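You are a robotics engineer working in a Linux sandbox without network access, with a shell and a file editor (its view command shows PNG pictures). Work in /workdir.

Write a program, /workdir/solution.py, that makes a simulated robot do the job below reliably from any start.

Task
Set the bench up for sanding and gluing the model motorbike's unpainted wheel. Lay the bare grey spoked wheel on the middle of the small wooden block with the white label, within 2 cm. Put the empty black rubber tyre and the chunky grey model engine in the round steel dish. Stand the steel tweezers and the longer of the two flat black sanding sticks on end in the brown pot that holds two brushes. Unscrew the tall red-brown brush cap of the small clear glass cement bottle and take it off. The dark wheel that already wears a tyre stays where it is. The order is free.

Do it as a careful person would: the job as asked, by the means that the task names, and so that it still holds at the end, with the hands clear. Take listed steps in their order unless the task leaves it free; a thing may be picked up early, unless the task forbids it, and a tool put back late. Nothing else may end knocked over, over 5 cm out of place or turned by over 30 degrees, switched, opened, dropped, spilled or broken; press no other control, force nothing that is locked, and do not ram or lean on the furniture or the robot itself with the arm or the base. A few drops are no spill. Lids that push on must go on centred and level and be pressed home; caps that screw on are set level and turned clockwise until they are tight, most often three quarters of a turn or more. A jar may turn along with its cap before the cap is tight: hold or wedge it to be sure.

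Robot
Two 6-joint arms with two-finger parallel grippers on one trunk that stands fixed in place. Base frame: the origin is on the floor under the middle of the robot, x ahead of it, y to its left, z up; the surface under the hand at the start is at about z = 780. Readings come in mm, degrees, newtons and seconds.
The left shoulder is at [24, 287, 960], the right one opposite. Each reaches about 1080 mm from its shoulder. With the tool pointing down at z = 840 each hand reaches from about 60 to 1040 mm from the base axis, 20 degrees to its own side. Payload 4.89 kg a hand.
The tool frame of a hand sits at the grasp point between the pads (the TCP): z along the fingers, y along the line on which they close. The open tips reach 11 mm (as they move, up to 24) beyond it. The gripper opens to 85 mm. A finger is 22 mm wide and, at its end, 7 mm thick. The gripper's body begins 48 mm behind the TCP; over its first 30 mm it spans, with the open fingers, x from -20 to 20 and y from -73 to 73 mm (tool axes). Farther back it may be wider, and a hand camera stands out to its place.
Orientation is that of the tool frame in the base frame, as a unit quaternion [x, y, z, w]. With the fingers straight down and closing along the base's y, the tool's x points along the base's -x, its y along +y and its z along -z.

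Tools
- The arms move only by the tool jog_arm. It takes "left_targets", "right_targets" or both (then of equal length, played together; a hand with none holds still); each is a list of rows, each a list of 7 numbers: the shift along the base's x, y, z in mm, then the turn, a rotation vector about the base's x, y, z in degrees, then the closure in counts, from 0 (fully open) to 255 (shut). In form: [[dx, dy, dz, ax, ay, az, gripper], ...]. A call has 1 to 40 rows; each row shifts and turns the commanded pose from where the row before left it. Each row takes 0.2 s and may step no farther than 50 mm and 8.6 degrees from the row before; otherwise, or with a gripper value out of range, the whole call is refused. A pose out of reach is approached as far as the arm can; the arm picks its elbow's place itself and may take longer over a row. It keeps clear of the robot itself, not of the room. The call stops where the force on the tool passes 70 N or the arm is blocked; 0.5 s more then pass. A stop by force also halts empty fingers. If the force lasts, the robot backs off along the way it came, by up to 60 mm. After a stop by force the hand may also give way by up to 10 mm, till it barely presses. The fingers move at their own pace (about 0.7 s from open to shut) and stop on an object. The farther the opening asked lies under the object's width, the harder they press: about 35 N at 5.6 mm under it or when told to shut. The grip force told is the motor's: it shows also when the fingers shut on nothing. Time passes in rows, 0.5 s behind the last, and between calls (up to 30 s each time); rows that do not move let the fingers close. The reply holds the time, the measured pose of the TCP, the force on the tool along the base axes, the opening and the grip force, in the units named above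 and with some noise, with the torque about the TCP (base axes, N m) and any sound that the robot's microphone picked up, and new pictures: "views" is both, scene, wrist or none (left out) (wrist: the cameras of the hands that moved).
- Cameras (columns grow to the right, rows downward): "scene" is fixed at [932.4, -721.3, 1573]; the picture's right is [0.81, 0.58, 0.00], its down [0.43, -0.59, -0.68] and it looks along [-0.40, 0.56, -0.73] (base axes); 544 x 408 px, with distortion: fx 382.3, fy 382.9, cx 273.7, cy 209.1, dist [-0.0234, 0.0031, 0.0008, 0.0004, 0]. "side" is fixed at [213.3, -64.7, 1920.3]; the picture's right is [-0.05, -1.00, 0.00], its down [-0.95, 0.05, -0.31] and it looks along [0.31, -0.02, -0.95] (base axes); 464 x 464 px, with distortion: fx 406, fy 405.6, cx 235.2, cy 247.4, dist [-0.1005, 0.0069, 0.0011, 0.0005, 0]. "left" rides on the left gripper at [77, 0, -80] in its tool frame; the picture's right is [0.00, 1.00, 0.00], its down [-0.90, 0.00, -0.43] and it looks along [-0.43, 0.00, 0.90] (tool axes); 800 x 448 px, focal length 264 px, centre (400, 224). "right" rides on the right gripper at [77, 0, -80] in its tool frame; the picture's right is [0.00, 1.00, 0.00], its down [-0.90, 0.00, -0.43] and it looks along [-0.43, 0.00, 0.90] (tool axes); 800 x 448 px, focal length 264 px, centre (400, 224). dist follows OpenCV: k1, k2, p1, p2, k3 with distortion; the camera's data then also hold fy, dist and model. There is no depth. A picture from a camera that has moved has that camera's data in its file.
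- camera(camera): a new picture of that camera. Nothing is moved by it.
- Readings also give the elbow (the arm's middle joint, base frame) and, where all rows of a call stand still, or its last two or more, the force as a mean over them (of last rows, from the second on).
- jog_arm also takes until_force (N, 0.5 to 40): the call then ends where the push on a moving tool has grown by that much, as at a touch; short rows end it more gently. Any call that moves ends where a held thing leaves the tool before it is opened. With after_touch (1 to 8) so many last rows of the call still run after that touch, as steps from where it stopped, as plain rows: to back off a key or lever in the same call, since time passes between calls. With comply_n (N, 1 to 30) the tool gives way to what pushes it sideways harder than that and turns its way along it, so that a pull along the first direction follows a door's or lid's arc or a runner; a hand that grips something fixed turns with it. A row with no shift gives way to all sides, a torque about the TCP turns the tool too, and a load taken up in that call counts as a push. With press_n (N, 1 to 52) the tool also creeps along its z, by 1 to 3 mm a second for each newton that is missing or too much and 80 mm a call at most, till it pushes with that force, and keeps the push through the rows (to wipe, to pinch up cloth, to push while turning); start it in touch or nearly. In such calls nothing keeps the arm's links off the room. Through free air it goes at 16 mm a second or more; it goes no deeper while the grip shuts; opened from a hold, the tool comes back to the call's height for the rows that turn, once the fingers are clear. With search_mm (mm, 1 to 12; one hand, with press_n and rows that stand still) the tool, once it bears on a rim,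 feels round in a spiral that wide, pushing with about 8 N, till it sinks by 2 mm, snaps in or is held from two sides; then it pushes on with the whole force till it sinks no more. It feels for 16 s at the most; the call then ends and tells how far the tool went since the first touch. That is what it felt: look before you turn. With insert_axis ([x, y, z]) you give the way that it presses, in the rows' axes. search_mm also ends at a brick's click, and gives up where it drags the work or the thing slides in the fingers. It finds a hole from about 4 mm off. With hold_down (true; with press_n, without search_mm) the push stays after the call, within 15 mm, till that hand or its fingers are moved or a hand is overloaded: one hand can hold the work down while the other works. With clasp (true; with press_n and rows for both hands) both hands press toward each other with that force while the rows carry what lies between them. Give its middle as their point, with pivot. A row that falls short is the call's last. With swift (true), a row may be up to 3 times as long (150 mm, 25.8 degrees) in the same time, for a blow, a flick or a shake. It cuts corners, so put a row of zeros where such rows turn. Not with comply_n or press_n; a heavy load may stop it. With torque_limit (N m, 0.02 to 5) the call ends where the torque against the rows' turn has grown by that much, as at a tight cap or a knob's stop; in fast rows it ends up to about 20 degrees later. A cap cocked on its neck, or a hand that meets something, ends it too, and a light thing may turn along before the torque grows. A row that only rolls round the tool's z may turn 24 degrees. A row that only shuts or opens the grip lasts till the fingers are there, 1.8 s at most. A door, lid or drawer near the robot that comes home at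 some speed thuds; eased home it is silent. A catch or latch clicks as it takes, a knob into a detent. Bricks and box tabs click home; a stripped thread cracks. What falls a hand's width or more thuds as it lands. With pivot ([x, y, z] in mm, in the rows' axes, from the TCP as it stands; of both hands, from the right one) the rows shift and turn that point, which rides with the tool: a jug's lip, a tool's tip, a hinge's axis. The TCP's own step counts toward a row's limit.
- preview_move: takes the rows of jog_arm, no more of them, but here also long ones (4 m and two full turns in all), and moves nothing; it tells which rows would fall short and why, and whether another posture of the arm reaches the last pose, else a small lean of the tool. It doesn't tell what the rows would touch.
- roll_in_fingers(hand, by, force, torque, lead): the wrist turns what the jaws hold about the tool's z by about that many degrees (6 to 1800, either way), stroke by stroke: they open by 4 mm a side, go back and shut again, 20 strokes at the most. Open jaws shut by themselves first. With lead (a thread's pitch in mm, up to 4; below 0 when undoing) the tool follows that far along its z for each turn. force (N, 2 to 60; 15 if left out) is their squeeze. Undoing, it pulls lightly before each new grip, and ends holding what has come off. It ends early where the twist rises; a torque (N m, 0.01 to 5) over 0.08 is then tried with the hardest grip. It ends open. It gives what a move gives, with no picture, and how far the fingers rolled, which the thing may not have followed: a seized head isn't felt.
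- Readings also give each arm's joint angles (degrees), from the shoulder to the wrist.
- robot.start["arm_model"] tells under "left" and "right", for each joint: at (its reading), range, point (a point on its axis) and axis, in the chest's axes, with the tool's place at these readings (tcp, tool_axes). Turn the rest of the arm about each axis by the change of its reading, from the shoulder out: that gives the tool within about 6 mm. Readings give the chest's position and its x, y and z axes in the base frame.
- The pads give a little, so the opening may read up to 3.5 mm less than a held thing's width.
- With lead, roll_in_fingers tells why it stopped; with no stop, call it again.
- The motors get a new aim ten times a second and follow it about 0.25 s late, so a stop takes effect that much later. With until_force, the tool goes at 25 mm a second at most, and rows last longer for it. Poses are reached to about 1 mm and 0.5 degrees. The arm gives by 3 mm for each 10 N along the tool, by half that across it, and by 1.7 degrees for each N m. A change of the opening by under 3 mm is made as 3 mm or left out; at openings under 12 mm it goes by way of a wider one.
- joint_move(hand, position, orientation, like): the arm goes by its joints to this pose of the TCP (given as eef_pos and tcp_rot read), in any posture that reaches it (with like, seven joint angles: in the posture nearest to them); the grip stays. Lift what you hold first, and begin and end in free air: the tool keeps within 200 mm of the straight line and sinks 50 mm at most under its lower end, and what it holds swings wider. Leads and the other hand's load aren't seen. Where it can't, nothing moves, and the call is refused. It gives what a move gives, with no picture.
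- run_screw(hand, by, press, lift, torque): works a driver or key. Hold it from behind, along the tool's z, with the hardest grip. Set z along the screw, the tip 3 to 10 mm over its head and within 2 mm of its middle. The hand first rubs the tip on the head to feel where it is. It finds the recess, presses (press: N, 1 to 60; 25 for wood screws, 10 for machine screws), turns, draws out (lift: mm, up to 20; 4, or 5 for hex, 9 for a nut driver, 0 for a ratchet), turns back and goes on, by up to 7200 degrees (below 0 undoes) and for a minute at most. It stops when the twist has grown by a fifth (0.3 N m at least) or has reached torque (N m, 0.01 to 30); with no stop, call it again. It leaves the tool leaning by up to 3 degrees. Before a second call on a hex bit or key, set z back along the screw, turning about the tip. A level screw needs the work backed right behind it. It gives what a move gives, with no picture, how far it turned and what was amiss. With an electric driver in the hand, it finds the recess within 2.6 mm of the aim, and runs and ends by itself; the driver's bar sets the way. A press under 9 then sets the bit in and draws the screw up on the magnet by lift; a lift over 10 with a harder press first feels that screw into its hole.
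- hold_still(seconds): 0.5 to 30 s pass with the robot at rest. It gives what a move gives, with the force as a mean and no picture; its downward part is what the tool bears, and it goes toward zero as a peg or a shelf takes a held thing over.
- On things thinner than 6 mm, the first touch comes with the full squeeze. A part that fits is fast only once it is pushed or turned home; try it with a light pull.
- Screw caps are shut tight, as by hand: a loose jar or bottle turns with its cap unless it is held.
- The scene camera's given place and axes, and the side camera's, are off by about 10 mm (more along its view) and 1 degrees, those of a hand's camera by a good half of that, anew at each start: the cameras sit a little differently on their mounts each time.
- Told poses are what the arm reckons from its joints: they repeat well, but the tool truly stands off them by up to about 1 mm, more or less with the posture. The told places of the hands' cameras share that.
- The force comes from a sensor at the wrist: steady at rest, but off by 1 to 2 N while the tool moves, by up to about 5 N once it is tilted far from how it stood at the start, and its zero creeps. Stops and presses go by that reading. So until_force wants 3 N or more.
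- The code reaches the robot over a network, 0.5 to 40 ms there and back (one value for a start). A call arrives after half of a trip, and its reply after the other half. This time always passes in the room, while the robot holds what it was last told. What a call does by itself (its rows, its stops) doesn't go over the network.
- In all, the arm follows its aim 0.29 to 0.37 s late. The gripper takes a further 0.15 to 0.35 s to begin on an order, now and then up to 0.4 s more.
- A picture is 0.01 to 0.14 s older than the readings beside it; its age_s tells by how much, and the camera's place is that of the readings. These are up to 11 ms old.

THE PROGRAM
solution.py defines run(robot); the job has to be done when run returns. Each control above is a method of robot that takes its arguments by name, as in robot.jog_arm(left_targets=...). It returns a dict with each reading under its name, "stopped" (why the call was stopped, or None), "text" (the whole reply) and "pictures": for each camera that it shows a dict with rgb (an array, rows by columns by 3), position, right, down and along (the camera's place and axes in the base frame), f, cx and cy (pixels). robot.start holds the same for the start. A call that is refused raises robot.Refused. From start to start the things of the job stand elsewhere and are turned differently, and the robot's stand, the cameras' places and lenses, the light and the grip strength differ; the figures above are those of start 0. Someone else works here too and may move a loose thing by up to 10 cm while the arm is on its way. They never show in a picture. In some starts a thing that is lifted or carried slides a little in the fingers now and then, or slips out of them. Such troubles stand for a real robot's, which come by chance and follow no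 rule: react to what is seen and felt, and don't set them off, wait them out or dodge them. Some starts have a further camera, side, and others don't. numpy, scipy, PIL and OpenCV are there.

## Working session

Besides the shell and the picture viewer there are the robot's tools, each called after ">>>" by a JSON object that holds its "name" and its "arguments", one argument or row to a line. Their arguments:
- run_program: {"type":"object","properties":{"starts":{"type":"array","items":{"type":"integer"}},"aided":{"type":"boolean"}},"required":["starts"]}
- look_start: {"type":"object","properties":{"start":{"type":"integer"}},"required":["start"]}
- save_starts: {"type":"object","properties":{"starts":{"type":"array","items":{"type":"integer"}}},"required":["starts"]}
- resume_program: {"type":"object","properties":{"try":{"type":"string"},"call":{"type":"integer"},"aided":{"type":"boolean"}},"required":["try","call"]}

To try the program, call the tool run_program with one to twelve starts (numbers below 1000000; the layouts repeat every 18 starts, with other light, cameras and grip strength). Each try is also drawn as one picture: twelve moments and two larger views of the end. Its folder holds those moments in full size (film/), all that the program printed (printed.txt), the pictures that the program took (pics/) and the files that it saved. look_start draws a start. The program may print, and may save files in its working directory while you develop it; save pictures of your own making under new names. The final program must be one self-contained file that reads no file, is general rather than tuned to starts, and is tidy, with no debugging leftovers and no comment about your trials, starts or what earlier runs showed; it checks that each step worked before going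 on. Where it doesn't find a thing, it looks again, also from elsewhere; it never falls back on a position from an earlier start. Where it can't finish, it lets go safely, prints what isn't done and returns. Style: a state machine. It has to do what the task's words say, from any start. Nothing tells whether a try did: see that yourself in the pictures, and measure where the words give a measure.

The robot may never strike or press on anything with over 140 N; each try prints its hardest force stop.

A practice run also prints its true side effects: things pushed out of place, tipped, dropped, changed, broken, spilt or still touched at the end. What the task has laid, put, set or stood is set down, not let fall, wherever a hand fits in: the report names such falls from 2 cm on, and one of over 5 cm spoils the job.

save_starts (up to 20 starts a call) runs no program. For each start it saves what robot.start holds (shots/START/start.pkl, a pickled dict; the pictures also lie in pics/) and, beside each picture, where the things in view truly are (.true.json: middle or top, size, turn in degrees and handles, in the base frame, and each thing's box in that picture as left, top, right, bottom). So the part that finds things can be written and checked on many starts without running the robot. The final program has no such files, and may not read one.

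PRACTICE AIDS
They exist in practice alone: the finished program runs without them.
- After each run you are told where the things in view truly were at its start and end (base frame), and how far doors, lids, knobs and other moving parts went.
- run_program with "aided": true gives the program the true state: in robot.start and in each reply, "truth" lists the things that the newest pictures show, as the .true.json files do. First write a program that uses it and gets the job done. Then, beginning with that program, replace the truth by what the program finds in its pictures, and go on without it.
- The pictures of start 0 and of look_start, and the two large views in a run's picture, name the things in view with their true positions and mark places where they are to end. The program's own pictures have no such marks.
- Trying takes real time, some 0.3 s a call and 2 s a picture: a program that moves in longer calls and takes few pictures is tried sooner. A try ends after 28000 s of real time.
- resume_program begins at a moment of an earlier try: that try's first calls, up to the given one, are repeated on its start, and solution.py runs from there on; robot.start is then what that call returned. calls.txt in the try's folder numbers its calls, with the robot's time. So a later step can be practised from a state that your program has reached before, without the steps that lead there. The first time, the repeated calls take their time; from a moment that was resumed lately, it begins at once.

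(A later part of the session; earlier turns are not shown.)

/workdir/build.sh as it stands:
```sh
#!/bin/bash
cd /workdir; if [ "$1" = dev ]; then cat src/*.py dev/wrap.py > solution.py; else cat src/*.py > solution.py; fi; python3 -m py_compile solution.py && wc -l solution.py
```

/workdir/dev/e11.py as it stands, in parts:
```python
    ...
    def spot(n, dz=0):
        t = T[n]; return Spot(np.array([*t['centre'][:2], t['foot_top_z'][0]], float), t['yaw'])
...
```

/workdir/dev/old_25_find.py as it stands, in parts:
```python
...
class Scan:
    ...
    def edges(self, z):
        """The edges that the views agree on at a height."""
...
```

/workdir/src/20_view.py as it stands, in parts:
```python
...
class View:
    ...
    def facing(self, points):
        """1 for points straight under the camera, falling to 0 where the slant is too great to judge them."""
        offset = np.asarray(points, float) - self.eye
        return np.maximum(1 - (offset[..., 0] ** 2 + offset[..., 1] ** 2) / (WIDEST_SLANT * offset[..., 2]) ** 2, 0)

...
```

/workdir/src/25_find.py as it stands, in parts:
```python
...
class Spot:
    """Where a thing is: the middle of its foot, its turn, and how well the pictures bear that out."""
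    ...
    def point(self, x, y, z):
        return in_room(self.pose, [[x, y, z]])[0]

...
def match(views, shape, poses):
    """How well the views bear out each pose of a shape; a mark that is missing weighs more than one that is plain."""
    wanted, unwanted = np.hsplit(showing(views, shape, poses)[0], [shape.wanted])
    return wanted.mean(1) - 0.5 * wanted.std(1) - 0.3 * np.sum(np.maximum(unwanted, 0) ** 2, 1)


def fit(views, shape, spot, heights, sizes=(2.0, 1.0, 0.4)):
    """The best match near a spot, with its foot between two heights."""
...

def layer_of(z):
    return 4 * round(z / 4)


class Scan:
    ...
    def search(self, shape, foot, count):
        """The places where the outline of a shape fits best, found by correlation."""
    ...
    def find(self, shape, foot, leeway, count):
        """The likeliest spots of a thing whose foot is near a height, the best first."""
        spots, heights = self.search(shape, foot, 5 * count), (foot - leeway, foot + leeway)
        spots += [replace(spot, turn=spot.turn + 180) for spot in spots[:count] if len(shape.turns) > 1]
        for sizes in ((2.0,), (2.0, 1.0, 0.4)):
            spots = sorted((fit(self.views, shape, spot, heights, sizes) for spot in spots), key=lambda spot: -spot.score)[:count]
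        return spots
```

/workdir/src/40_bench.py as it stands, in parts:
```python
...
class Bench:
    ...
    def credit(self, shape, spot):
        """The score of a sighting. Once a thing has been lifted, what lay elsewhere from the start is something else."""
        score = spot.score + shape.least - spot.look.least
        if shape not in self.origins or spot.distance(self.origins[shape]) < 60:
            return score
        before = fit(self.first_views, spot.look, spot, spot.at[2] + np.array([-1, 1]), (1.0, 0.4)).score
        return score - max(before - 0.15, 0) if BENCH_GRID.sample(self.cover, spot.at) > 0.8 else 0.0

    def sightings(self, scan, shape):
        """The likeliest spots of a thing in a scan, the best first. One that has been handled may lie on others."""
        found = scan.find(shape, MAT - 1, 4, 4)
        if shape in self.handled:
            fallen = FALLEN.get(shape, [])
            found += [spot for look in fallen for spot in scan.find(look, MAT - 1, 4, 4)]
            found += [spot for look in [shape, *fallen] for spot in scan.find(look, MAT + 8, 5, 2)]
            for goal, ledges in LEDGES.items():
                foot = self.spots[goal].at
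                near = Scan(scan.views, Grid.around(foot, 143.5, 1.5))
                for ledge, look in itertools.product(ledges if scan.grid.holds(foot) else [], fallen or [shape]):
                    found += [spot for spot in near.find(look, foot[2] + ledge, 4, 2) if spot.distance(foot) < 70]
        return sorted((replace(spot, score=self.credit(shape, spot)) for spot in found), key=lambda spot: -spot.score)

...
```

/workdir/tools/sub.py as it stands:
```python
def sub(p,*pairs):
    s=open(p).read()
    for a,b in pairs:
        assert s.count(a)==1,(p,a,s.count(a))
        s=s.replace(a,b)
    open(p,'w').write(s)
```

```bash
cd /workdir && python3 dev/t_find.py close tweezers -v; python3 dev/t_find.py survey tweezers -v; grep -h "located tweezers" runs/01[7-9]*/log.txt runs/02[0-6]*/log.txt | cut -c1-100
```

```text
time 0.7
tweezers       true 0.47..0.82 false 0.49 gap 0.06 err 2.2/5.1 z 782.2 rank 0.0 missed 0
 1 rank 0 0.63 d [-4.3 -2.6] z 779.9 a 0.9 G 0.63 [-4.  -2.8] | 0.34 [-335.  173.]
 3 rank 0 0.68 d [ 0.9 -2.3] z 784.4 a -0.5 G 0.68 [ 1.  -2.4] | 0.25 [-24. 177.]
13 rank 0 0.69 d [-0.8 -0.7] z 782.0 a -0.8 G 0.70 [0. 0.] | 0.24 [-245.   -1.]
 0 rank 0 0.61 d [-1.5 -1. ] z 782.0 a 0.4 G 0.61 [-1.6 -1. ] | 0.33 [-336.  192.]
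 2 rank 0 0.80 d [-0.2 -1.6] z 783.5 a 0.3 G 0.80 [-0.2 -1.6] | 0.36 [ 25. 145.]
 4 rank 0 0.76 d [ 1.5 -1. ] z 782.6 a 0.6 G 0.76 [ 1.6 -1. ] | 0.37 [-334.  203.]
 5 rank 0 0.47 d [-3.7 -2.9] z 783.5 a 3.4 G 0.55 [ 2.4 -1.6] | 0.40 [ 18. 148.]
 7 rank 0 0.82 d [-0.6 -1. ] z 781.4 a -0.3 G 0.82 [-0.4 -1. ] | 0.29 [-208.  173.]
16 rank 0 0.70 d [-0.1  0.5] z 780.8 a 0.3 G 0.70 [0. 0.] | 0.49 [-99. 215.]
 mean [ 0.76  0.68  0.72  0.64  0.8   0.71  0.86  0.8   0.72  0.7   0.87  0.87  0.87  0.92  0.92  0.92  0.06 -0.02 -0.02  0.12  0.03 -0.03]
 min  [ 0.39  0.31  0.29  0.35  0.47  0.38  0.43  0.63  0.38  0.49  0.73  0.54  0.41  0.84  0.73  0.72 -0.47 -0.35 -0.23 -0.03 -0.13 -0.29]
time 2.4
tweezers       true 0.54..0.79 false 0.58 gap -0.01 err 1.8/3.5 z 781.7 rank 2.0 missed 0
 1 rank 2 0.60 d [-1.9 -1.2] z 779.5 a 0.4 G 0.60 [-2.4 -1.4] | 0.48 [-613.   53.]
 3 rank 2 0.70 d [ 0.9 -2. ] z 785.4 a -0.7 G 0.70 [ 1. -2.] | 0.47 [-139.  377.]
13 rank 0 0.75 d [-0.5 -1.1] z 779.9 a -0.8 G 0.74 [-0.4  0. ] | 0.50 [-141.  378.]
 0 rank 2 0.71 d [ 0.3 -1.3] z 778.0 a -0.4 G 0.71 [ 0.  -1.4] | 0.47 [ -94. -190.]
 2 rank 0 0.74 d [ 0.2 -1. ] z 784.4 a 0.6 G 0.75 [ 0.2 -0.8] | 0.58 [-139.  378.]
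 4 rank 2 0.57 d [-0.8 -2.5] z 781.1 a 173.3 G 0.69 [ 0.4 -1.2] | 0.56 [-140.  378.]
 5 rank 2 0.54 d [ 3.2 -1.5] z 785.0 a 2.0 G 0.54 [ 2.6 -1.6] | 0.55 [-391.  472.]
 7 rank 2 0.79 d [ 0.4 -0.6] z 778.0 a -0.3 G 0.78 [ 0.4 -0. ] | 0.46 [-139.  380.]
16 rank 2 0.69 d [-0.1 -1. ] z 784.1 a -0.2 G 0.67 [ 1.  -0.4] | 0.51 [-139.  380.]
 mean [ 0.7   0.7   0.69  0.75  0.75  0.74  0.75  0.81  0.6   0.66  0.86  0.88  0.89  0.89  0.93  0.89  0.03 -0.04 -0.    0.15  0.03 -0.05]
 min  [ 0.47  0.48  0.47  0.54  0.38  0.57  0.48  0.6   0.34  0.33  0.49  0.73  0.71  0.61  0.85  0.65 -0.51 -0.55 -0.22  0.04 -0.28 -0.35]
      located tweezers [663.5  59.6 778. ] 74 s 0.72 err [ 1.6 -5.9] turn -1
      located tweezers [748.7 108.6 782.6] 116 s 0.67 err [2.  0.7] turn -1
      located tweezers [536.8 -47.4 781.1] -155 s 0.64 err [ 1.7 -5.2] turn -1
      located tweezers [664.9  28.6 784.7] -138 s 0.69 err [-0.8  1.2] turn -1
      located tweezers [659.9 174.5 781.1] 1 s 0.79 err [-1.1 -0.5] turn 0
      located tweezers [708.8 -77.4 778.4] 77 s 0.56 err [ 0.8 -5. ] turn 1
      located tweezers [663.5  60.3 782.9] 75 s 0.66 err [ 0.6 -5.2] turn 0
      located tweezers [660.5 173.9 778.6] 1 s 0.70 err [-0.5 -1.1] turn 0
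      located tweezers [707.4 -77.6 780.5] 76 s 0.58 err [-1.6 -6.1] turn -0
      located tweezers [663.7  60.3 782.6] 75 s 0.68 err [ 0.8 -5.1] turn 0
      located tweezers [612.6 -29.  778.6] 72 s 0.63 err [ 0.7 -0.4] turn -1
      located tweezers [748.4 108.  783.5] 116 s 0.68 err [1.6 0.1] turn -1
      located tweezers [660.1 174.5 779.9] 1 s 0.70 err [-0.9 -0.5] turn -0
      located tweezers [775.7 105.7 780.5] -176 s 0.72 err [0.8 0.7] turn 0
      located tweezers [683.4  27.1 784.1] -128 s 0.72 err [-1.1 -0.1] turn 0
      located tweezers [614.5 172.5 785. ] 178 s 0.78 err [-1.5  1.5] turn 0
      located tweezers [724.1  -9.8 784.4] -154 s 0.58 err [-1.1  1.4] turn 1
      located tweezers [660.7 -41.3 782.9] -150 s 0.71 err [-2.3 -0.1] turn 0
      located tweezers [593.3  42.9 782. ] 3 s 0.80 err [ 1.2 -0.1] turn 0
      located tweezers [595.9  43.8 781.4] 3 s 0.80 err [ 1.8 -0.2] turn -0
```

```bash
cd /workdir && python3 - <<'E'
import sys; sys.path.insert(0,'tools')
from sub import sub
sub('src/25_find.py',
('''def layer_of(z):''','''def shuffle(views, shape, spot):
    """The best of many poses around a spot, and end for end: an oblong thing also matches on the wrong edges."""
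    if len(shape.turns) == 1:
        return spot
    tries = np.array([[*spot.point(x, y, 0), spot.turn + turn + flip] for x, y, turn, flip
                      in itertools.product((-5, 0, 5), np.arange(-4.5, 5, 1.5), np.arange(-6, 7, 1.5), (0, 180))])
    pose = tries[np.argmax(match([view for view in views if view.facing(spot.at) > 0] or views, shape, tries))]
    return Spot(pose[:3], pose[3])


def best_first(spots):
    return sorted(spots, key=lambda spot: -spot.score)


def layer_of(z):'''),
('''        spots, heights = self.search(shape, foot, 5 * count), (foot - leeway, foot + leeway)
        spots += [replace(spot, turn=spot.turn + 180) for spot in spots[:count] if len(shape.turns) > 1]
        for sizes in ((2.0,), (2.0, 1.0, 0.4)):
            spots = sorted((fit(self.views, shape, spot, heights, sizes) for spot in spots), key=lambda spot: -spot.score)[:count]
        return spots
''','''        views, heights = self.views, (foot - leeway, foot + leeway)
        rough = best_first(fit(views, shape, spot, heights, (2.0,)) for spot in self.search(shape, foot, 5 * count))
        return best_first(fit(views, shape, shuffle(views, shape, spot), heights) for spot in rough[:count])
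'''))
sub('src/40_bench.py',
('''sorted((replace(spot, score=self.credit(shape, spot)) for spot in found), key=lambda spot: -spot.score)''','''best_first(replace(spot, score=self.credit(shape, spot)) for spot in found)'''))
E
python3 dev/t_find.py close tweezers stick block -v | grep -v "^ m"; python3 dev/t_find.py survey tweezers stick -v | grep -v "^ m"
```

```text
time 2.4
tweezers       true 0.57..0.82 false 0.49 gap 0.19 err 2.1/5.1 z 782.3 rank 0.0 missed 0
 1 rank 0 0.63 d [-4.3 -2.6] z 779.9 a 0.9 G 0.63 [-4.  -2.8] | 0.34 [-335.  173.]
 3 rank 0 0.68 d [ 0.9 -2.3] z 784.4 a -0.5 G 0.68 [ 1.  -2.4] | 0.25 [-24. 177.]
13 rank 0 0.69 d [-0.8 -0.7] z 782.0 a -0.8 G 0.70 [0. 0.] | 0.24 [-245.   -1.]
 0 rank 0 0.61 d [-1.5 -1. ] z 782.0 a 0.4 G 0.61 [-1.6 -1. ] | 0.33 [-336.  192.]
 2 rank 0 0.80 d [-0.2 -1.6] z 783.5 a 0.3 G 0.80 [-0.2 -1.6] | 0.36 [ 23. 145.]
 4 rank 0 0.75 d [ 1.1 -1.1] z 782.6 a 0.5 G 0.76 [ 1.6 -1. ] | 0.37 [-334.  203.]
 5 rank 0 0.57 d [ 3.4 -0.9] z 784.4 a 1.2 G 0.55 [ 2.4 -1.6] | 0.38 [ 23. 144.]
 7 rank 0 0.82 d [-0.6 -1. ] z 781.4 a -0.3 G 0.82 [-0.4 -1. ] | 0.28 [-209.  173.]
16 rank 0 0.70 d [-0.1  0.5] z 780.8 a 0.3 G 0.70 [0. 0.] | 0.49 [-99. 214.]
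sanding stick  true 0.51..0.62 false 0.25 gap 0.27 err 1.3/2.2 z 783.1 rank 0.0 missed 0
 1 rank 0 0.57 d [0.4 0.7] z 783.5 a -0.1 G 0.55 [-0.  1.] | 0.23 [ -26. -133.]
 3 rank 0 0.51 d [-0.3 -1.5] z 782.6 a -0.3 G 0.52 [-0.  -1.4] | 0.25 [ -26. -131.]
13 rank 0 0.62 d [0.3 0.9] z 784.1 a -0.3 G 0.63 [0.4 1. ] | 0.22 [ -26. -134.]
 0 rank 0 0.60 d [1.4 1.8] z 783.5 a -0.1 G 0.60 [1.4 1.6] | 0.23 [ -27. -134.]
 2 rank 0 0.56 d [-0.7 -0.2] z 782.9 a -0.1 G 0.56 [-0.6 -0. ] | 0.17 [-62. -54.]
 4 rank 0 0.53 d [ 0.3 -0.2] z 783.5 a -0.3 G 0.54 [ 0.8 -0. ] | 0.24 [ -25. -133.]
 5 rank 0 0.57 d [ 1.7 -0.3] z 782.6 a -0.3 G 0.57 [ 2.  -0.4] | 0.25 [ -28. -132.]
 7 rank 0 0.55 d [ 1.7 -0.2] z 782.6 a -0.6 G 0.55 [ 1.4 -1. ] | 0.24 [ -28. -133.]
16 rank 0 0.57 d [-0.3 -1.5] z 782.6 a -0.1 G 0.56 [ 0.  -1.6] | 0.24 [ -25. -131.]
wooden block   true 0.78..0.92 false 0.36 gap 0.44 err 0.8/1.4 z 780.0 rank 0.0 missed 0
 1 rank 0 0.78 d [0.2 0.7] z 779.4 a 0.5 G 0.79 [-0.  1.] | 0.28 [-253.  484.]
 3 rank 0 0.79 d [-0.8  0.7] z 780.0 a -0.4 G 0.79 [-1.  1.] | 0.35 [-409.  515.]
13 rank 0 0.79 d [-0.4  0.8] z 780.0 a 0.7 G 0.79 [0. 1.] | 0.35 [-349.  321.]
 0 rank 0 0.84 d [0.5 0. ] z 780.0 a -0.2 G 0.85 [0.6 0. ] | 0.34 [-436.  455.]
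 2 rank 0 0.80 d [-1.  -0.2] z 780.6 a 0.2 G 0.80 [-1.  0.] | 0.33 [-323.  474.]
 4 rank 0 0.83 d [-0.1 -0.1] z 780.0 a -0.4 G 0.82 [-0.4 -0.4] | 0.35 [-561.  449.]
 5 rank 0 0.79 d [ 0.2 -0.3] z 780.0 a -0.1 G 0.79 [ 0.  -0.4] | 0.34 [-316.  629.]
 7 rank 0 0.92 d [0.8 0.1] z 780.0 a -0.4 G 0.92 [1. 0.] | 0.35 [-436.  263.]
16 rank 0 0.83 d [-1.4  0.2] z 780.0 a 0.0 G 0.83 [-1.6  0. ] | 0.36 [-405.  601.]
time 6.0
tweezers       true 0.54..0.79 false 0.60 gap -0.01 err 1.6/3.5 z 781.8 rank 2.0 missed 0
 1 rank 2 0.60 d [-1.9 -1.2] z 779.5 a 0.4 G 0.60 [-2.4 -1.4] | 0.50 [-427.  456.]
 3 rank 2 0.70 d [ 0.9 -2. ] z 785.4 a -0.7 G 0.70 [ 1. -2.] | 0.47 [-139.  376.]
13 rank 0 0.75 d [-0.5 -1.1] z 779.9 a -0.8 G 0.74 [-0.4  0. ] | 0.50 [-141.  378.]
 0 rank 2 0.71 d [ 0.3 -1.3] z 778.0 a -0.4 G 0.71 [ 0.  -1.4] | 0.47 [ -94. -190.]
 2 rank 0 0.74 d [ 0.2 -1. ] z 784.4 a 0.6 G 0.75 [ 0.2 -0.8] | 0.60 [-140.  378.]
 4 rank 2 0.68 d [-0.  -1.5] z 782.0 a 0.3 G 0.69 [ 0.4 -1.2] | 0.56 [-140.  378.]
 5 rank 2 0.54 d [ 3.2 -1.5] z 785.0 a 2.0 G 0.54 [ 2.6 -1.6] | 0.55 [-391.  472.]
 7 rank 2 0.79 d [ 0.4 -0.6] z 778.0 a -0.3 G 0.78 [ 0.4 -0. ] | 0.46 [-139.  380.]
16 rank 2 0.69 d [-0.1 -1. ] z 784.1 a -0.3 G 0.67 [ 1.  -0.4] | 0.51 [-139.  378.]
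sanding stick  true 0.46..0.55 false 0.52 gap 0.01 err 1.3/2.2 z 782.5 rank 9.0 missed 0
 1 rank 3 0.46 d [0.6 0.4] z 782.0 a -0.6 G 0.46 [0.6 1. ] | 0.36 [-611. -160.]
 3 rank 6 0.49 d [-0.5 -1.3] z 782.6 a -0.9 G 0.49 [-0.4 -1.6] | 0.41 [-659.  -73.]
13 rank 4 0.53 d [ 0.6 -0.4] z 782.0 a -0.3 G 0.52 [ 1.4 -1. ] | 0.52 [-438.  394.]
 0 rank 9 0.46 d [1.6 1.1] z 782.0 a -0.3 G 0.47 [2.  0.4] | 0.37 [-761.  381.]
 2 rank 1 0.55 d [-0.  -0.4] z 783.5 a -0.3 G 0.54 [0. 0.] | 0.42 [-707. -227.]
 4 rank 3 0.52 d [ 0.4 -0.3] z 782.0 a -0.3 G 0.52 [ 0.6 -1. ] | 0.37 [-659. -177.]
 5 rank 0 0.52 d [ 1.4 -0.9] z 782.0 a -0.3 G 0.52 [ 1.4 -0.4] | 0.39 [-659.  305.]
 7 rank 1 0.50 d [ 1.8 -0.9] z 782.0 a -0.3 G 0.50 [ 1.4 -0.4] | 0.29 [ -27. -130.]
16 rank 1 0.48 d [ 0.1 -2.2] z 784.1 a -0.1 G 0.48 [-0. -2.] | 0.29 [ -26. -130.]
```

```bash
cd /workdir && ./build.sh dev
```

```text
1953 solution.py
```

>>> {"name": "run_program", "arguments": {
  "starts": [121,122,123],
  "aided": true
}}

```text
start 121: the program ran to its end; ended at 971 s after 880 calls; force stops 0; side effects: none; picture: runs/028_start121/film.png
truly, at the start (base frame, mm): grey spoked wheel middle [871.0, 200.0, 791.0], turned -82.0 degrees; wooden display base middle [545.0, 427.0, 789.0], turned 20.0 degrees; black rubber tyre middle [886.0, 322.0, 790.0]; dish top [399.0, 127.0, 794.0], turned -51.0 degrees; grey model engine middle [783.0, 216.0, 796.0], turned 26.0 degrees; steel tweezers middle [745.0, 107.0, 788.0], turned 117.0 degrees; brush pot middle [377.0, -154.0, 822.0], turned -167.0 degrees; broad sanding stick middle [902.0, -100.0, 785.0], turned -154.0 degrees; glass cement bottle middle [929.0, 12.0, 806.0], turned -94.0 degrees; green paint brush middle [363.0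, -168.0, 848.0], turned -77.0 degrees; white paint brush middle [358.0, -147.0, 848.0], turned -77.0 degrees; timer dial middle [675.0, -185.0, 828.0], turned to 0.0 degrees (shut 0.0, open 355.0); kitchen timer middle [675.0, -185.0, 797.0], turned -90.0 degrees; steel parts dish middle [399.0, 127.0, 801.0], turned -51.0 degrees; right mouse button middle [756.0, -85.0, 810.0], turned to -0.0 degrees (shut 0.0, open 2.0); black computer mouse middle [730.0, -69.0, 801.0], turned -87.0 degrees
truly, at the end (base frame, mm): grey spoked wheel middle [841.0, 212.0, 791.0], turned -70.0 degrees; wooden display base middle [545.0, 427.0, 789.0], turned 20.0 degrees; black rubber tyre middle [886.0, 322.0, 790.0]; dish top [399.0, 127.0, 794.0], turned -51.0 degrees; grey model engine middle [771.0, 214.0, 796.0], turned 16.0 degrees; steel tweezers middle [353.0, -231.0, 784.0], turned -173.0 degrees; brush pot middle [377.0, -154.0, 822.0], turned -167.0 degrees; broad sanding stick middle [808.0, 215.0, 794.0], turned -98.0 degrees; glass cement bottle middle [929.0, 12.0, 806.0], turned -94.0 degrees; wooden stirrer middle [657.0, 755.0, 781.0], turned -88.0 degrees
truly, parts that move: timer dial turns from 0 (shut) to 355 (open) degrees: 0 at the start, 0 to 0 on the way, 0 at the end; right mouse button turns from 0 (shut) to 2 (open) degrees: -0 at the start, -0 to -0 on the way, -0 at the end; tweezer leg turns from 0 (shut) to 6 (open) degrees: -0 at the start, -0 to 4.8 on the way, -0 at the end; left mouse button turns from 0 (shut) to 2 (open) degrees: -0 at the start, -0 to -0 on the way, -0 at the end; scroll wheel turns from 0 (shut) to 360 (open) degrees: 0 at the start, 0 to 0 on the way, 0 at the end; nipper handle turns from 0 (shut) to 18 (open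) degrees: -0 at the start, -0 to -0 on the way, -0 at the end; turntable switch turns from 0 (shut) to 24 (open) degrees: -0 at the start, -0 to -0 on the way, -0 at the end
approach: the tweezers is no longer where it was
      ! call 122: stopped in row 1 (left hand): the held thing left the tool; the commanded pose is now the measured one
      ! call 127: ['heard: thud']
carry: injected
      ! call 153: stopped in row 1 (left hand): the held thing left the tool; the commanded pose is now the measured one
new: the left hand was stopped: stopped in row 1 (left hand): the held thing left the tool; the commanded pose is now the measured one
      ! call 183: ['heard: thud']
carry: injected
start: no hand can take the tweezers to the brush pot
start: no hand can take the tweezers to the brush pot
start: no hand can take the tweezers to the brush pot
start: no hand can take the tweezers to the brush pot
start: no hand can take the tweezers to the brush pot
start: no hand can take the tweezers to the brush pot
start: no hand can take the tweezers to the brush pot
start: no hand can take the tweezers to the brush pot
start: no hand can take the tweezers to the brush pot
start: no hand can take the tweezers to the brush pot
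carry: injected
new: the fingers did not shut on the sanding stick
      ! call 548: ['heard: thud']
carry: injected
new: the fingers did not shut on the sanding stick
      ! call 601: stopped in row 1 (left hand): the held thing left the tool; the commanded pose is now the measured one
new: the fingers did not shut on the sanding stick
      ! call 630: stopped in row 5 (left hand): the held thing left the tool; the commanded pose is now the measured one
carry: the left hand was stopped: stopped in row 5 (left hand): the held thing left the tool; the commanded pose is now the measured one
new: the fingers did not shut on the sanding stick
new: the fingers did not shut on the sanding stick
new: the fingers did not shut on the sanding stick
new: the fingers did not shut on the sanding stick
new: the fingers did not shut on the sanding stick
new: the fingers did not shut on the sanding stick
start: the sanding stick is not to be seen
Not done: the wheel is not at the wooden block; the engine is not at the steel dish; the tyre is not at the steel dish; the tweezers is not at the brush pot; the sanding stick is not at the brush pot;
end calls 880 t 971 real 2663 rss 845

start 122: the program ran to its end; ended at 1391 s after 1176 calls; force stops 0; side effects: none; picture: runs/028_start122/film.png
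truly, at the start (base frame, mm): grey spoked wheel middle [643.0, 167.0, 791.0], turned -95.0 degrees; wooden display base middle [359.0, 442.0, 789.0], turned -24.0 degrees; black rubber tyre middle [736.0, 222.0, 790.0]; dish top [404.0, -165.0, 794.0], turned 68.0 degrees; grey model engine middle [642.0, -23.0, 796.0], turned -165.0 degrees; steel tweezers middle [635.0, 70.0, 788.0], turned -87.0 degrees; brush pot middle [236.0, -285.0, 822.0], turned -32.0 degrees; broad sanding stick middle [752.0, -200.0, 785.0], turned -154.0 degrees; glass cement bottle middle [779.0, -88.0, 806.0], turned -94.0 degrees; lamp head middle [690.0, 518.0, 1173.0], turned to 0.0 degrees (shut -25.0, open 45.0); timer dial middle [525.0, -285.0, 828.0], turned to 0.0 degrees (shut 0.0, open 355.0); left mouse button middle [603.0, -150.0, 810.0], turned to -0.0 degrees (shut 0.0, open 2.0); right mouse button middle [606.0, -185.0, 810.0], turned to -0.0 degrees (shut 0.0, open 2.0); scroll wheel middle [612.0, -167.0, 802.0], turned to 0.0 degrees (shut 0.0, open 360.0); black computer mouse middle [580.0, -169.0, 801.0], turned -87.0 degrees; kitchen timer middle [525.0, -285.0, 797.0], turned -90.0 degrees
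truly, at the end (base frame, mm): grey spoked wheel middle [643.0, 167.0, 791.0], turned -95.0 degrees; wooden display base middle [359.0, 442.0, 789.0], turned -24.0 degrees; black rubber tyre middle [736.0, 223.0, 790.0]; dish top [404.0, -165.0, 794.0], turned 68.0 degrees; grey model engine middle [642.0, -23.0, 796.0], turned -165.0 degrees; steel tweezers middle [582.0, -256.0, 785.0], turned -99.0 degrees; brush pot middle [236.0, -285.0, 822.0], turned -32.0 degrees; broad sanding stick middle [713.0, 253.0, 794.0], turned -137.0 degrees; glass cement bottle middle [779.0, -88.0, 806.0], turned -94.0 degrees; wooden stirrer middle [507.0, 655.0, 781.0], turned -88.0 degrees; yellow paint brush middle [542.0, 641.0, 782.0], turned -96.0 degrees; blue paint brush middle [581.0, 665.0, 783.0], turned -85.0 degrees; pencil middle [550.0, -525.0, 784.0], turned -2.0 degrees; red paint brush middle [616.0, 655.0, 782.0], turned -92.0 degrees; magnifying glass middle [600.0, -650.0, 789.0], turned -20.0 degrees; lamp head middle [690.0, 518.0, 1173.0], turned to 0.0 degrees (shut -25.0, open 45.0)
truly, parts that move: lamp head turns from -25 (shut) to 45 (open) degrees: 0 at the start, 0 to 0 on the way, 0 at the end; timer dial turns from 0 (shut) to 355 (open) degrees: 0 at the start, 0 to 0 on the way, 0 at the end; left mouse button turns from 0 (shut) to 2 (open) degrees: -0 at the start, -0 to -0 on the way, -0 at the end; right mouse button turns from 0 (shut) to 2 (open) degrees: -0 at the start, -0 to -0 on the way, -0 at the end; scroll wheel turns from 0 (shut) to 360 (open) degrees: 0 at the start, 0 to 0 on the way, 0 at the end; tweezer leg turns from 0 (shut) to 6 (open) degrees: -0 at the start, -0 to 0.5 on the way, -0 at the end; nipper handle turns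 from 0 (shut) to 18 (open) degrees: -0 at the start, -0 to -0 on the way, -0 at the end; turntable switch turns from 0 (shut) to 24 (open) degrees: -0 at the start, -0 to -0 on the way, -0 at the end
carry: injected
find_fallen: the tweezers is not to be seen
start: the tweezers is not to be seen
start: the tweezers is not to be seen
start: the tweezers is not to be seen
carry: injected
new: a finger came down on something beside the sanding stick
carry: injected
find_fallen: the sanding stick is not to be seen
start: the sanding stick is not to be seen
new: the fingers did not shut on the sanding stick
new: the fingers did not shut on the sanding stick
start: the sanding stick is not to be seen
start: the sanding stick is not to be seen
Not done: the wheel is not at the wooden block; the engine is not at the steel dish; the tyre is not at the steel dish; the tweezers is not at the brush pot; the sanding stick is not at the brush pot;
end calls 1176 t 1391 real 2794 rss 1211

start 123: the program ran to its end; ended at 587 s after 486 calls; force stops 0; side effects: none; picture: runs/028_start123/film.png
truly, at the start (base frame, mm): grey spoked wheel middle [739.0, 165.0, 791.0], turned -165.0 degrees; wooden display base middle [354.0, 434.0, 789.0], turned 15.0 degrees; black rubber tyre middle [836.0, 222.0, 790.0]; dish top [423.0, 44.0, 794.0], turned 54.0 degrees; grey model engine middle [582.0, 132.0, 793.0], turned -106.0 degrees; steel tweezers middle [667.0, 26.0, 788.0], turned -137.0 degrees; brush pot middle [398.0, -215.0, 822.0], turned 70.0 degrees; broad sanding stick middle [852.0, -200.0, 785.0], turned -154.0 degrees; glass cement bottle middle [879.0, -88.0, 806.0], turned -94.0 degrees; lamp head middle [790.0, 518.0, 1173.0],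 turned to 0.0 degrees (shut -25.0, open 45.0); white paint brush middle [414.0, -203.0, 848.0], turned 160.0 degrees; green paint brush middle [393.0, -196.0, 848.0], turned 160.0 degrees; timer dial middle [625.0, -285.0, 828.0], turned to 0.0 degrees (shut 0.0, open 355.0); left mouse button middle [703.0, -150.0, 810.0], turned to -0.0 degrees (shut 0.0, open 2.0); narrow sprue middle [748.0, 307.0, 787.0], turned -90.0 degrees; right mouse button middle [706.0, -185.0, 810.0], turned to -0.0 degrees (shut 0.0, open 2.0)
truly, at the end (base frame, mm): grey spoked wheel middle [739.0, 165.0, 791.0], turned -165.0 degrees; wooden display base middle [354.0, 434.0, 789.0], turned 15.0 degrees; black rubber tyre middle [836.0, 222.0, 790.0]; dish top [423.0, 44.0, 794.0], turned 54.0 degrees; grey model engine middle [582.0, 132.0, 793.0], turned -106.0 degrees; steel tweezers middle [608.0, 220.0, 787.0], turned -115.0 degrees; brush pot middle [398.0, -215.0, 822.0], turned 70.0 degrees; broad sanding stick middle [370.0, -203.0, 855.0], turned 157.0 degrees; glass cement bottle middle [879.0, -88.0, 806.0], turned -94.0 degrees; wooden stirrer middle [607.0, 655.0, 781.0], turned -88.0 degrees; yellow paint brush middle [642.0, 641.0, 782.0], turned -96.0 degrees; blue paint brush middle [681.0, 665.0, 783.0], turned -85.0 degrees
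truly, parts that move: lamp head turns from -25 (shut) to 45 (open) degrees: 0 at the start, 0 to 0 on the way, 0 at the end; timer dial turns from 0 (shut) to 355 (open) degrees: 0 at the start, 0 to 0 on the way, 0 at the end; left mouse button turns from 0 (shut) to 2 (open) degrees: -0 at the start, -0 to -0 on the way, -0 at the end; right mouse button turns from 0 (shut) to 2 (open) degrees: -0 at the start, -0 to -0 on the way, -0 at the end; tweezer leg turns from 0 (shut) to 6 (open) degrees: -0 at the start, -0 to 0.7 on the way, -0 at the end; scroll wheel turns from 0 (shut) to 360 (open) degrees: 0 at the start, 0 to 0 on the way, 0 at the end; nipper handle turns from 0 (shut) to 18 (open) degrees: -0 at the start, -0 to -0 on the way, -0 at the end; turntable switch turns from 0 (shut) to 24 (open) degrees: -0 at the start, -0 to -0 on the way, -0 at the end
      ! call 109: ['heard: thud']
carry: injected
new: the fingers did not shut on the tweezers
      ! call 159: stopped in row 1 (left hand): the held thing left the tool; the commanded pose is now the measured one
new: the fingers did not shut on the tweezers
new: the fingers did not shut on the tweezers
new: the fingers did not shut on the tweezers
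new: the fingers did not shut on the tweezers
new: the fingers did not shut on the tweezers
new: the fingers did not shut on the tweezers
new: the fingers did not shut on the tweezers
new: the fingers did not shut on the tweezers
new: the fingers did not shut on the tweezers
carry: injected
carry: injected
Not done: the wheel is not at the wooden block; the engine is not at the steel dish; the tyre is not at the steel dish; the tweezers is not at the brush pot; the cap is not off the bottle
end calls 486 t 587 real 993 rss 571
```

```bash
cd /workdir; sed -n '12,400p' runs/028_start121/log.txt | grep -v "located brush pot\|recover:\|approach:\|look brush" | cut -c1-210 | head -190
```

```text
[67 t86 r148] start:tweezers
      look tweezers at [747.7 108.5]: [567. 361.]0.47 [ 829. -236.]0.45 [749. 107.]0.68c
      located tweezers [749.1 107.3 778. ] 116 s 0.68 err [ 2.3 -0.6] turn -1
      grasp left [768.4  68.2 805.4 -63.8 -30. ]
[99 t136 r220] start:tweezers
      look tweezers at [749.1 107.3]: [879. 107.]0.50 [749. 237.]0.50 [619. 107.]0.50 [749. -23.]0.50 [567. 361.]0.47 [ 829. -236.]0.45 [747. 111.]0.69c
      located tweezers [747.  110.5 782.6] 116 s 0.69 err [0.2 2.6] turn -1
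      grasp left [766.3  71.4 810.  -63.8 -30. ]
[117 t150 r247] take:tweezers
      feel 10.3 at [766.8  71.2 809.5 -63.8 -30.1]
      ! call 122: stopped in row 1 (left hand): the held thing left the tool; the commanded pose is now the measured one
      squeeze 3.5 33.6
      ~124 steel tweezers [745. 108. 788.] -> [746. 107. 803.] yaw 114.0->114.0
      ~126 steel tweezers [746. 107. 803.] -> [502.  14. 858.] yaw 114.0->142.0
      ~127 steel tweezers [502.  14. 858.] -> [497.  -6. 784.] yaw 142.0->144.0
      ! call 127: ['heard: thud']
      SCATTER at [528.9  -1.5 894.7 -35.   -8.1]
carry: injected
[129 t168 r295] find_fallen:tweezers
      look tweezers at [504.1  15.9]: [634.  16.]0.50 [504. 146.]0.50 [374.  16.]0.50 [ 504. -114.]0.50 [497.  -2.]0.68c [496.  -1.]0.52c
      located tweezers [497.1  -1.6 779.6] 145 s 0.68 err [-1.1  2.7] turn 1
[141 t174 r316] start:tweezers
      located tweezers [497.1  -1.6 779.6] 145 s 0.68 err [-1.1  2.7] turn 1
      grasp left [532.7 -26.8 807.  -35.2 -30. ]
[147 t186 r334] take:tweezers
      feel 9.7 at [532.9 -26.5 805.9 -35.1 -30.2]
      squeeze 3.5 34.0
      ! call 153: stopped in row 1 (left hand): the held thing left the tool; the commanded pose is now the measured one
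new: the left hand was stopped: stopped in row 1 (left hand): the held thing left the tool; the commanded pose is now the measured one
[155 t196 r347] find_fallen:tweezers
      look tweezers at [496.9  -1.8]: [627.  -2.]0.50 [497. 128.]0.50 [367.  -2.]0.50 [ 497. -132.]0.50 [497.  -2.]0.70c [495.  -1.]0.50c
      located tweezers [496.8  -1.9 778.6] 144 s 0.70 err [-1.4  2.5] turn 0
[167 t203 r369] start:tweezers
      located tweezers [496.8  -1.9 778.6] 144 s 0.70 err [-1.4  2.5] turn 0
      grasp left [534.4 -29.2 805.1 -36.  -40. ]
[173 t214 r385] take:tweezers
      feel 10.7 at [534.4 -29.  805.1 -36.1 -39.9]
      squeeze 3.5 34.1
      ~180 steel tweezers [497.  -5. 785.] -> [497.  -5. 799.] yaw 142.0->142.0
      ~182 steel tweezers [497.  -5. 799.] -> [ 417. -211.  899.] yaw 142.0->148.0
      ~183 steel tweezers [ 417. -211.  899.] -> [ 353. -231.  784.] yaw 148.0->-173.0
      ! call 183: ['heard: thud']
      SCATTER at [ 451.8 -226.7  930.6  -28.8  -27.3]
carry: injected
[185 t231 r411] find_fallen:tweezers
      look tweezers at [ 417.1 -207.6]: [ 547. -208.]0.50 [417. -78.]0.50 [ 287. -208.]0.50 [ 417. -338.]0.50
      look tweezers at [ 547.1 -207.6]: [417. -78.]0.50 [ 287. -208.]0.50 [ 417. -338.]0.50
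      look tweezers at [417.1 -77.6]: [ 287. -208.]0.50 [ 417. -338.]0.50
      look tweezers at [ 287.1 -207.6]: [ 417. -338.]0.50 [ 354. -229.]0.57
      look tweezers at [ 353.7 -229.2]: [ 417. -338.]0.50 [ 354. -229.]0.57c [ 351. -232.]0.40c [ 324. -388.]0.40F
      located tweezers [ 354.2 -229.1  778. ] -174 s 0.57 err [ 1.4 -0.1] turn -1
[247 t287 r526] start:tweezers
      located tweezers [ 354.2 -229.1  778. ] -174 s 0.57 err [ 1.4 -0.1] turn -1
start: no hand can take the tweezers to the brush pot
[247 t287 r527] start:tweezers
      look tweezers at [ 354.2 -229.1]: [ 484. -229.]0.50 [354. -99.]0.50 [ 224. -229.]0.50 [ 354. -359.]0.50 [ 324. -388.]0.40 [ 352. -230.]0.58c [ 350. -232.]0.42c [ 325. -393.]0.40F
      located tweezers [ 352.2 -230.2  778. ] -174 s 0.58 err [-0.6 -1.2] turn -1
start: no hand can take the tweezers to the brush pot
[259 t297 r549] start:tweezers
      look tweezers at [ 352.2 -230.2]: [ 482. -230.]0.50 [ 352. -100.]0.50 [ 222. -230.]0.50 [ 352. -360.]0.50 [ 325. -393.]0.40 [ 324. -388.]0.40 [ 354. -230.]0.58c [ 349. -232.]0.42c [ 316. -378.]0.41
      located tweezers [ 354.1 -229.6  778. ] -174 s 0.58 err [ 1.3 -0.6] turn -1
start: no hand can take the tweezers to the brush pot
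[271 t307 r570] start:tweezers
      look tweezers at [ 354.1 -229.6]: [ 484. -230.]0.50 [ 354. -100.]0.50 [ 224. -230.]0.50 [ 354. -360.]0.50 [ 316. -378.]0.41 [ 325. -393.]0.40 [ 324. -388.]0.40 [ 352. -231.]0.56c [ 323. -383.]0.41F
      located tweezers [ 352.3 -230.7  780.2] -174 s 0.56 err [-0.5 -1.6] turn -1
start: no hand can take the tweezers to the brush pot
[283 t318 r591] start:tweezers
      look tweezers at [ 352.3 -230.7]: [ 482. -231.]0.50 [ 352. -101.]0.50 [ 222. -231.]0.50 [ 352. -361.]0.50 [ 316. -378.]0.41 [ 323. -383.]0.41 [ 325. -393.]0.40 [ 324. -388.]0.40 [ 355. -229.]0.58c [ 349. 
      located tweezers [ 354.6 -229.   778. ] -174 s 0.58 err [1.8 0. ] turn -1
start: no hand can take the tweezers to the brush pot
[295 t329 r613] start:tweezers
      look tweezers at [ 354.6 -229. ]: [ 485. -229.]0.50 [355. -99.]0.50 [ 225. -229.]0.50 [ 355. -359.]0.50 [ 316. -378.]0.41 [ 317. -385.]0.41 [ 323. -383.]0.41 [ 325. -393.]0.40 [ 324. -388.]0.40 [ 354. -22
      look tweezers at [ 484.6 -229. ]: [355. -99.]0.50 [ 225. -229.]0.50 [ 355. -359.]0.50 [ 354. -229.]0.56c [ 316. -378.]0.41 [ 317. -385.]0.41 [ 323. -383.]0.41 [ 325. -393.]0.40 [ 324. -388.]0.40 [ 356. -2
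      look tweezers at [354.6 -99. ]: [ 225. -229.]0.50 [ 355. -359.]0.50 [ 354. -229.]0.56c [ 356. -230.]0.42 [ 316. -378.]0.41 [ 317. -385.]0.41 [ 323. -383.]0.41 [ 325. -393.]0.40 [ 324. -388.]0.40 [ 349. -2
      look tweezers at [ 349.1 -228.1]: [ 225. -229.]0.50 [ 355. -359.]0.50 [ 354. -229.]0.56c [ 316. -378.]0.41 [ 317. -385.]0.41 [ 323. -383.]0.41 [ 325. -393.]0.40 [ 324. -388.]0.40 [ 353. -231.]0.56c [ 351.
      look tweezers at [ 224.6 -229. ]: [ 355. -359.]0.50 [ 354. -229.]0.56c [ 353. -231.]0.56c [ 316. -378.]0.41 [ 317. -385.]0.41 [ 323. -383.]0.41 [ 325. -393.]0.40 [ 324. -388.]0.40 [ 351. -231.]0.53 [ 351.
      look tweezers at [ 350.9 -230.9]: [ 355. -359.]0.50 [ 354. -229.]0.56c [ 353. -231.]0.56c [ 316. -378.]0.41 [ 317. -385.]0.41 [ 323. -383.]0.41 [ 325. -393.]0.40 [ 324. -388.]0.40 [ 353. -230.]0.55c [ 314
      look tweezers at [ 354.6 -359. ]: [ 354. -229.]0.56c [ 353. -231.]0.56c [ 353. -230.]0.55c [ 352. -231.]0.65 [ 350. -234.]0.59
      look tweezers at [ 351.7 -231. ]: [ 354. -229.]0.56c [ 353. -231.]0.56c [ 353. -230.]0.55c [ 352. -231.]0.57c
      located tweezers [ 352.2 -230.9  780.5] -174 s 0.57 err [-0.5 -1.9] turn -1
start: no hand can take the tweezers to the brush pot
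[391 t413 r779] start:tweezers
      look tweezers at [ 352.2 -230.9]: [ 482. -231.]0.50 [ 352. -101.]0.50 [ 222. -231.]0.50 [ 352. -361.]0.50 [ 353. -230.]0.57c [ 314. -377.]0.40
      located tweezers [ 352.7 -230.   778. ] -174 s 0.57 err [-0.1 -1. ] turn -1
start: no hand can take the tweezers to the brush pot
[403 t424 r800] start:tweezers
      look tweezers at [ 352.7 -230. ]: [ 483. -230.]0.50 [ 353. -100.]0.50 [ 223. -230.]0.50 [ 353. -360.]0.50 [ 314. -377.]0.40 [ 352. -231.]0.57c [ 318. -383.]0.40
      located tweezers [ 352.  -230.6  779.9] -174 s 0.57 err [-0.7 -1.5] turn -1
start: no hand can take the tweezers to the brush pot
[415 t435 r823] start:tweezers
      look tweezers at [ 352.  -230.6]: [ 482. -231.]0.50 [ 352. -101.]0.50 [ 222. -231.]0.50 [ 352. -361.]0.50 [ 314. -377.]0.40 [ 318. -383.]0.40 [ 354. -229.]0.59c [ 349. -232.]0.41c [ 314. -373.]0.41 [ 316.
      located tweezers [ 354.5 -229.5  778. ] -174 s 0.59 err [ 1.7 -0.4] turn -1
start: no hand can take the tweezers to the brush pot
[427 t446 r844] start:tweezers
      look tweezers at [ 354.5 -229.5]: [ 484. -229.]0.50 [354. -99.]0.50 [ 224. -229.]0.50 [ 354. -359.]0.50 [ 314. -373.]0.41 [ 316. -380.]0.41 [ 314. -377.]0.40 [ 318. -383.]0.40 [ 353. -231.]0.57c [ 318. -3
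      located tweezers [ 352.9 -230.5  779.5] -174 s 0.57 err [ 0.1 -1.5] turn -1
start: no hand can take the tweezers to the brush pot
[439 t456 r866] give_up:tweezers
[443 t463 r874] start:sanding stick
      look sanding stick at [490.5 408.5]: [ 903. -100.]0.45 [ 904. -120.]0.27 [1051.   56.]0.22 [490. 407.]0.40c
      look sanding stick at [ 903.2 -100.1]: [490. 407.]0.40c [1051.   56.]0.22 [ 902. -102.]0.60c
      located sanding stick [ 902.3 -101.9  782.6] -154 s 0.60 err [ 0.3 -1.9] turn -0
      grasp left [ 852.7 -125.7  808.9 -154.3  -40. ]
[479 t502 r935] take:sanding stick
      feel 9.7 at [ 853.2 -127.1  807.1 -154.1  -40.1]
      squeeze 21.7 19.0
      ~485 broad sanding stick [ 903. -100.  785.] -> [ 903. -100.  800.] yaw -151.0->-151.0
      ~487 broad sanding stick [ 903. -100.  800.] -> [421.  -9. 866.] yaw -151.0->-125.0
      ~488 broad sanding stick [421.  -9. 866.] -> [426.  -5. 782.] yaw -125.0->-125.0
      SCATTER at [ 390.5  -54.2  896.5 -127.8  -34.4]
carry: injected
[490 t520 r959] find_fallen:sanding stick
      look sanding stick at [422.5 -13. ]: [552. -13.]0.37 [422. 117.]0.37 [292. -13.]0.37 [ 422. -143.]0.37 [425.  -4.]0.88c [424.  -3.]0.54c
      located sanding stick [425.   -3.8 780.5] -125 s 0.88 err [-1.   1.2] turn -0
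[502 t528 r977] start:sanding stick
      located sanding stick [425.   -3.8 780.5] -125 s 0.88 err [-1.   1.2] turn -0
      grasp right [454.6  38.3 807.7  54.8 -30. ]
[510 t544 r995] take:sanding stick
      feel 12.4 at [453.   38.6 808.5  55.  -30.1]
      squeeze 11.9 0.0
new: the fingers did not shut on the sanding stick
[519 t556 r1011] start:sanding stick
      look sanding stick at [425.   -3.8]: [555.  -4.]0.37 [425. 126.]0.37 [295.  -4.]0.37 [ 425. -134.]0.37 [425.  -6.]0.87c [426.  -8.]0.45c
      located sanding stick [425.5  -6.3 779.5] -125 s 0.87 err [-0.5 -1.3] turn -0
      grasp left [ 397.5  -45.7  806.7 -125.3  -20. ]
[539 t579 r1048] take:sanding stick
      feel 10.1 at [ 398.4  -45.1  805.2 -125.6  -20.3]
      squeeze 21.7 18.9
      ~545 broad sanding stick [425.  -5. 782.] -> [426.  -5. 798.] yaw -125.0->-125.0
      ~547 broad sanding stick [426.  -5. 798.] -> [829. 271. 943.] yaw -125.0->-85.0
      ~548 grey spoked wheel [871. 200. 791.] -> [869. 204. 791.] yaw -82.0->-69.0
      ~548 broad sanding stick [829. 271. 943.] -> [836. 221. 791.] yaw -85.0->-92.0
      ! call 548: ['heard: thud']
      SCATTER at [833.4 232.7 983.5 -85.3   0.2]
carry: injected
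      ~549 grey spoked wheel [869. 204. 791.] -> [867. 208. 791.] yaw -69.0->-70.0
      ~550 grey spoked wheel [867. 208. 791.] -> [865. 211. 791.] yaw -70.0->-71.0
[550 t595 r1086] find_fallen:sanding stick
      ~552 grey spoked wheel [864. 212. 791.] -> [854. 215. 791.] yaw -71.0->-73.0
      ~552 broad sanding stick [833. 221. 792.] -> [823. 222. 792.] yaw -96.0->-102.0
      ~555 grey spoked wheel [854. 215. 791.] -> [850. 216. 791.] yaw -73.0->-73.0
      look sanding stick at [830.4 268.5]: [960. 268.]0.37 [700. 268.]0.37 [830. 138.]0.37 [818. 224.]0.61c [820. 223.]0.60c [820. 223.]0.60c
      located sanding stick [817.5 224.4 791. ] -102 s 0.61 err [-2.5  2.4] turn 1
[562 t603 r1130] start:sanding stick
      located sanding stick [817.5 224.4 791. ] -102 s 0.61 err [-2.5  2.4] turn 1
      grasp left [828.6 274.6 818.2  77.5 -30. ]
[568 t612 r1141] take:sanding stick
      feel 2.9 at [828.  276.2 809.   77.6 -30. ]
      squeeze 11.2 7.3
new: the fingers did not shut on the sanding stick
[577 t626 r1203] start:sanding stick
      look sanding stick at [817.5 224.4]: [948. 224.]0.37 [818. 354.]0.37 [688. 224.]0.37 [818.  94.]0.37 [960. 268.]0.36 [819. 226.]0.68c [820. 225.]0.64c
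      located sanding stick [818.9 225.8 788. ] -101 s 0.68 err [-2.1  1.8] turn 0
      grasp left [829.3 279.8 814.3  79.1 -40. ]
[595 t644 r1314] take:sanding stick
      feel 5.2 at [830.6 279.5 808.   78.9 -39.9]
      ! call 601: stopped in row 1 (left hand): the held thing left the tool; the commanded pose is now the measured one
      squeeze 12.9 7.5
new: the fingers did not shut on the sanding stick
      ~603 broad sanding stick [818. 225. 789.] -> [819. 225. 785.] yaw -97.0->-98.0
[604 t658 r1364] start:sanding stick
      look sanding stick at [818.9 225.8]: [949. 226.]0.37 [819. 356.]0.37 [689. 226.]0.37 [819.  96.]0.37 [960. 268.]0.36 [818. 227.]0.83c [817. 227.]0.74c
      located sanding stick [818.  226.9 782.6] -97 s 0.83 err [-1.   1.9] turn 1
      grasp left [811.5 175.8 809.8 -97.3 -30. ]
[622 t676 r1394] take:sanding stick
      feel 10.5 at [811.3 175.9 808.8 -97.3 -30. ]
      squeeze 21.7 17.9
      ~628 broad sanding stick [819. 225. 785.] -> [818. 225. 800.] yaw -98.0->-98.0
[628 t685 r1428] carry:sanding stick
      seat [368.8 -96.8 904.9 -81.3  65.5] off [-3.3 21.7  9. ] m 10.5
      ~630 grey spoked wheel [857. 215. 791.] -> [863. 214. 791.] yaw -75.0->-73.0
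      ~630 grey model engine [779. 217. 798.] -> [776. 212. 796.] yaw 27.0->17.0
      ~630 broad sanding stick [818. 225. 800.] -> [830. 213. 791.] yaw -98.0->-90.0
      ! call 630: stopped in row 5 (left hand): the held thing left the tool; the commanded pose is now the measured one
carry: the left hand was stopped: stopped in row 5 (left hand): the held thing left the tool; the commanded pose is now the measured one
[632 t689 r1461] find_fallen:sanding stick
      ~634 grey spoked wheel [859. 213. 791.] -> [850. 212. 791.] yaw -73.0->-72.0
      ~634 broad sanding stick [826. 213. 791.] -> [817. 213. 791.] yaw -92.0->-95.0
      ~637 grey spoked wheel [849. 212. 791.] -> [845. 211. 791.] yaw -72.0->-71.0
      ~637 broad sanding stick [817. 213. 791.] -> [813. 213. 792.] yaw -95.0->-96.0
      look sanding stick at [780.1 192.4]: [910. 192.]0.37 [780. 322.]0.37 [650. 192.]0.37 [780.  62.]0.37 [813. 215.]0.54c [812. 215.]0.52c [812. 215.]0.52c [811. 214.]0.52c [811. 214.]0.52c
      located sanding stick [812.7 215.  786. ] 84 s 0.54 err [0.7 2. ] turn 180
[644 t697 r1556] start:sanding stick
      located sanding stick [812.7 215.  786. ] 84 s 0.54 err [0.7 2. ] turn 180
      grasp left [818.1 262.9 813.2  83.6 -20. ]
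[650 t707 r1590] take:sanding stick
      feel 7.2 at [819.2 262.9 808.8  83.5 -20. ]
      squeeze 13.3 0.1
new: the fingers did not shut on the sanding stick
[659 t722 r1683] start:sanding stick
```

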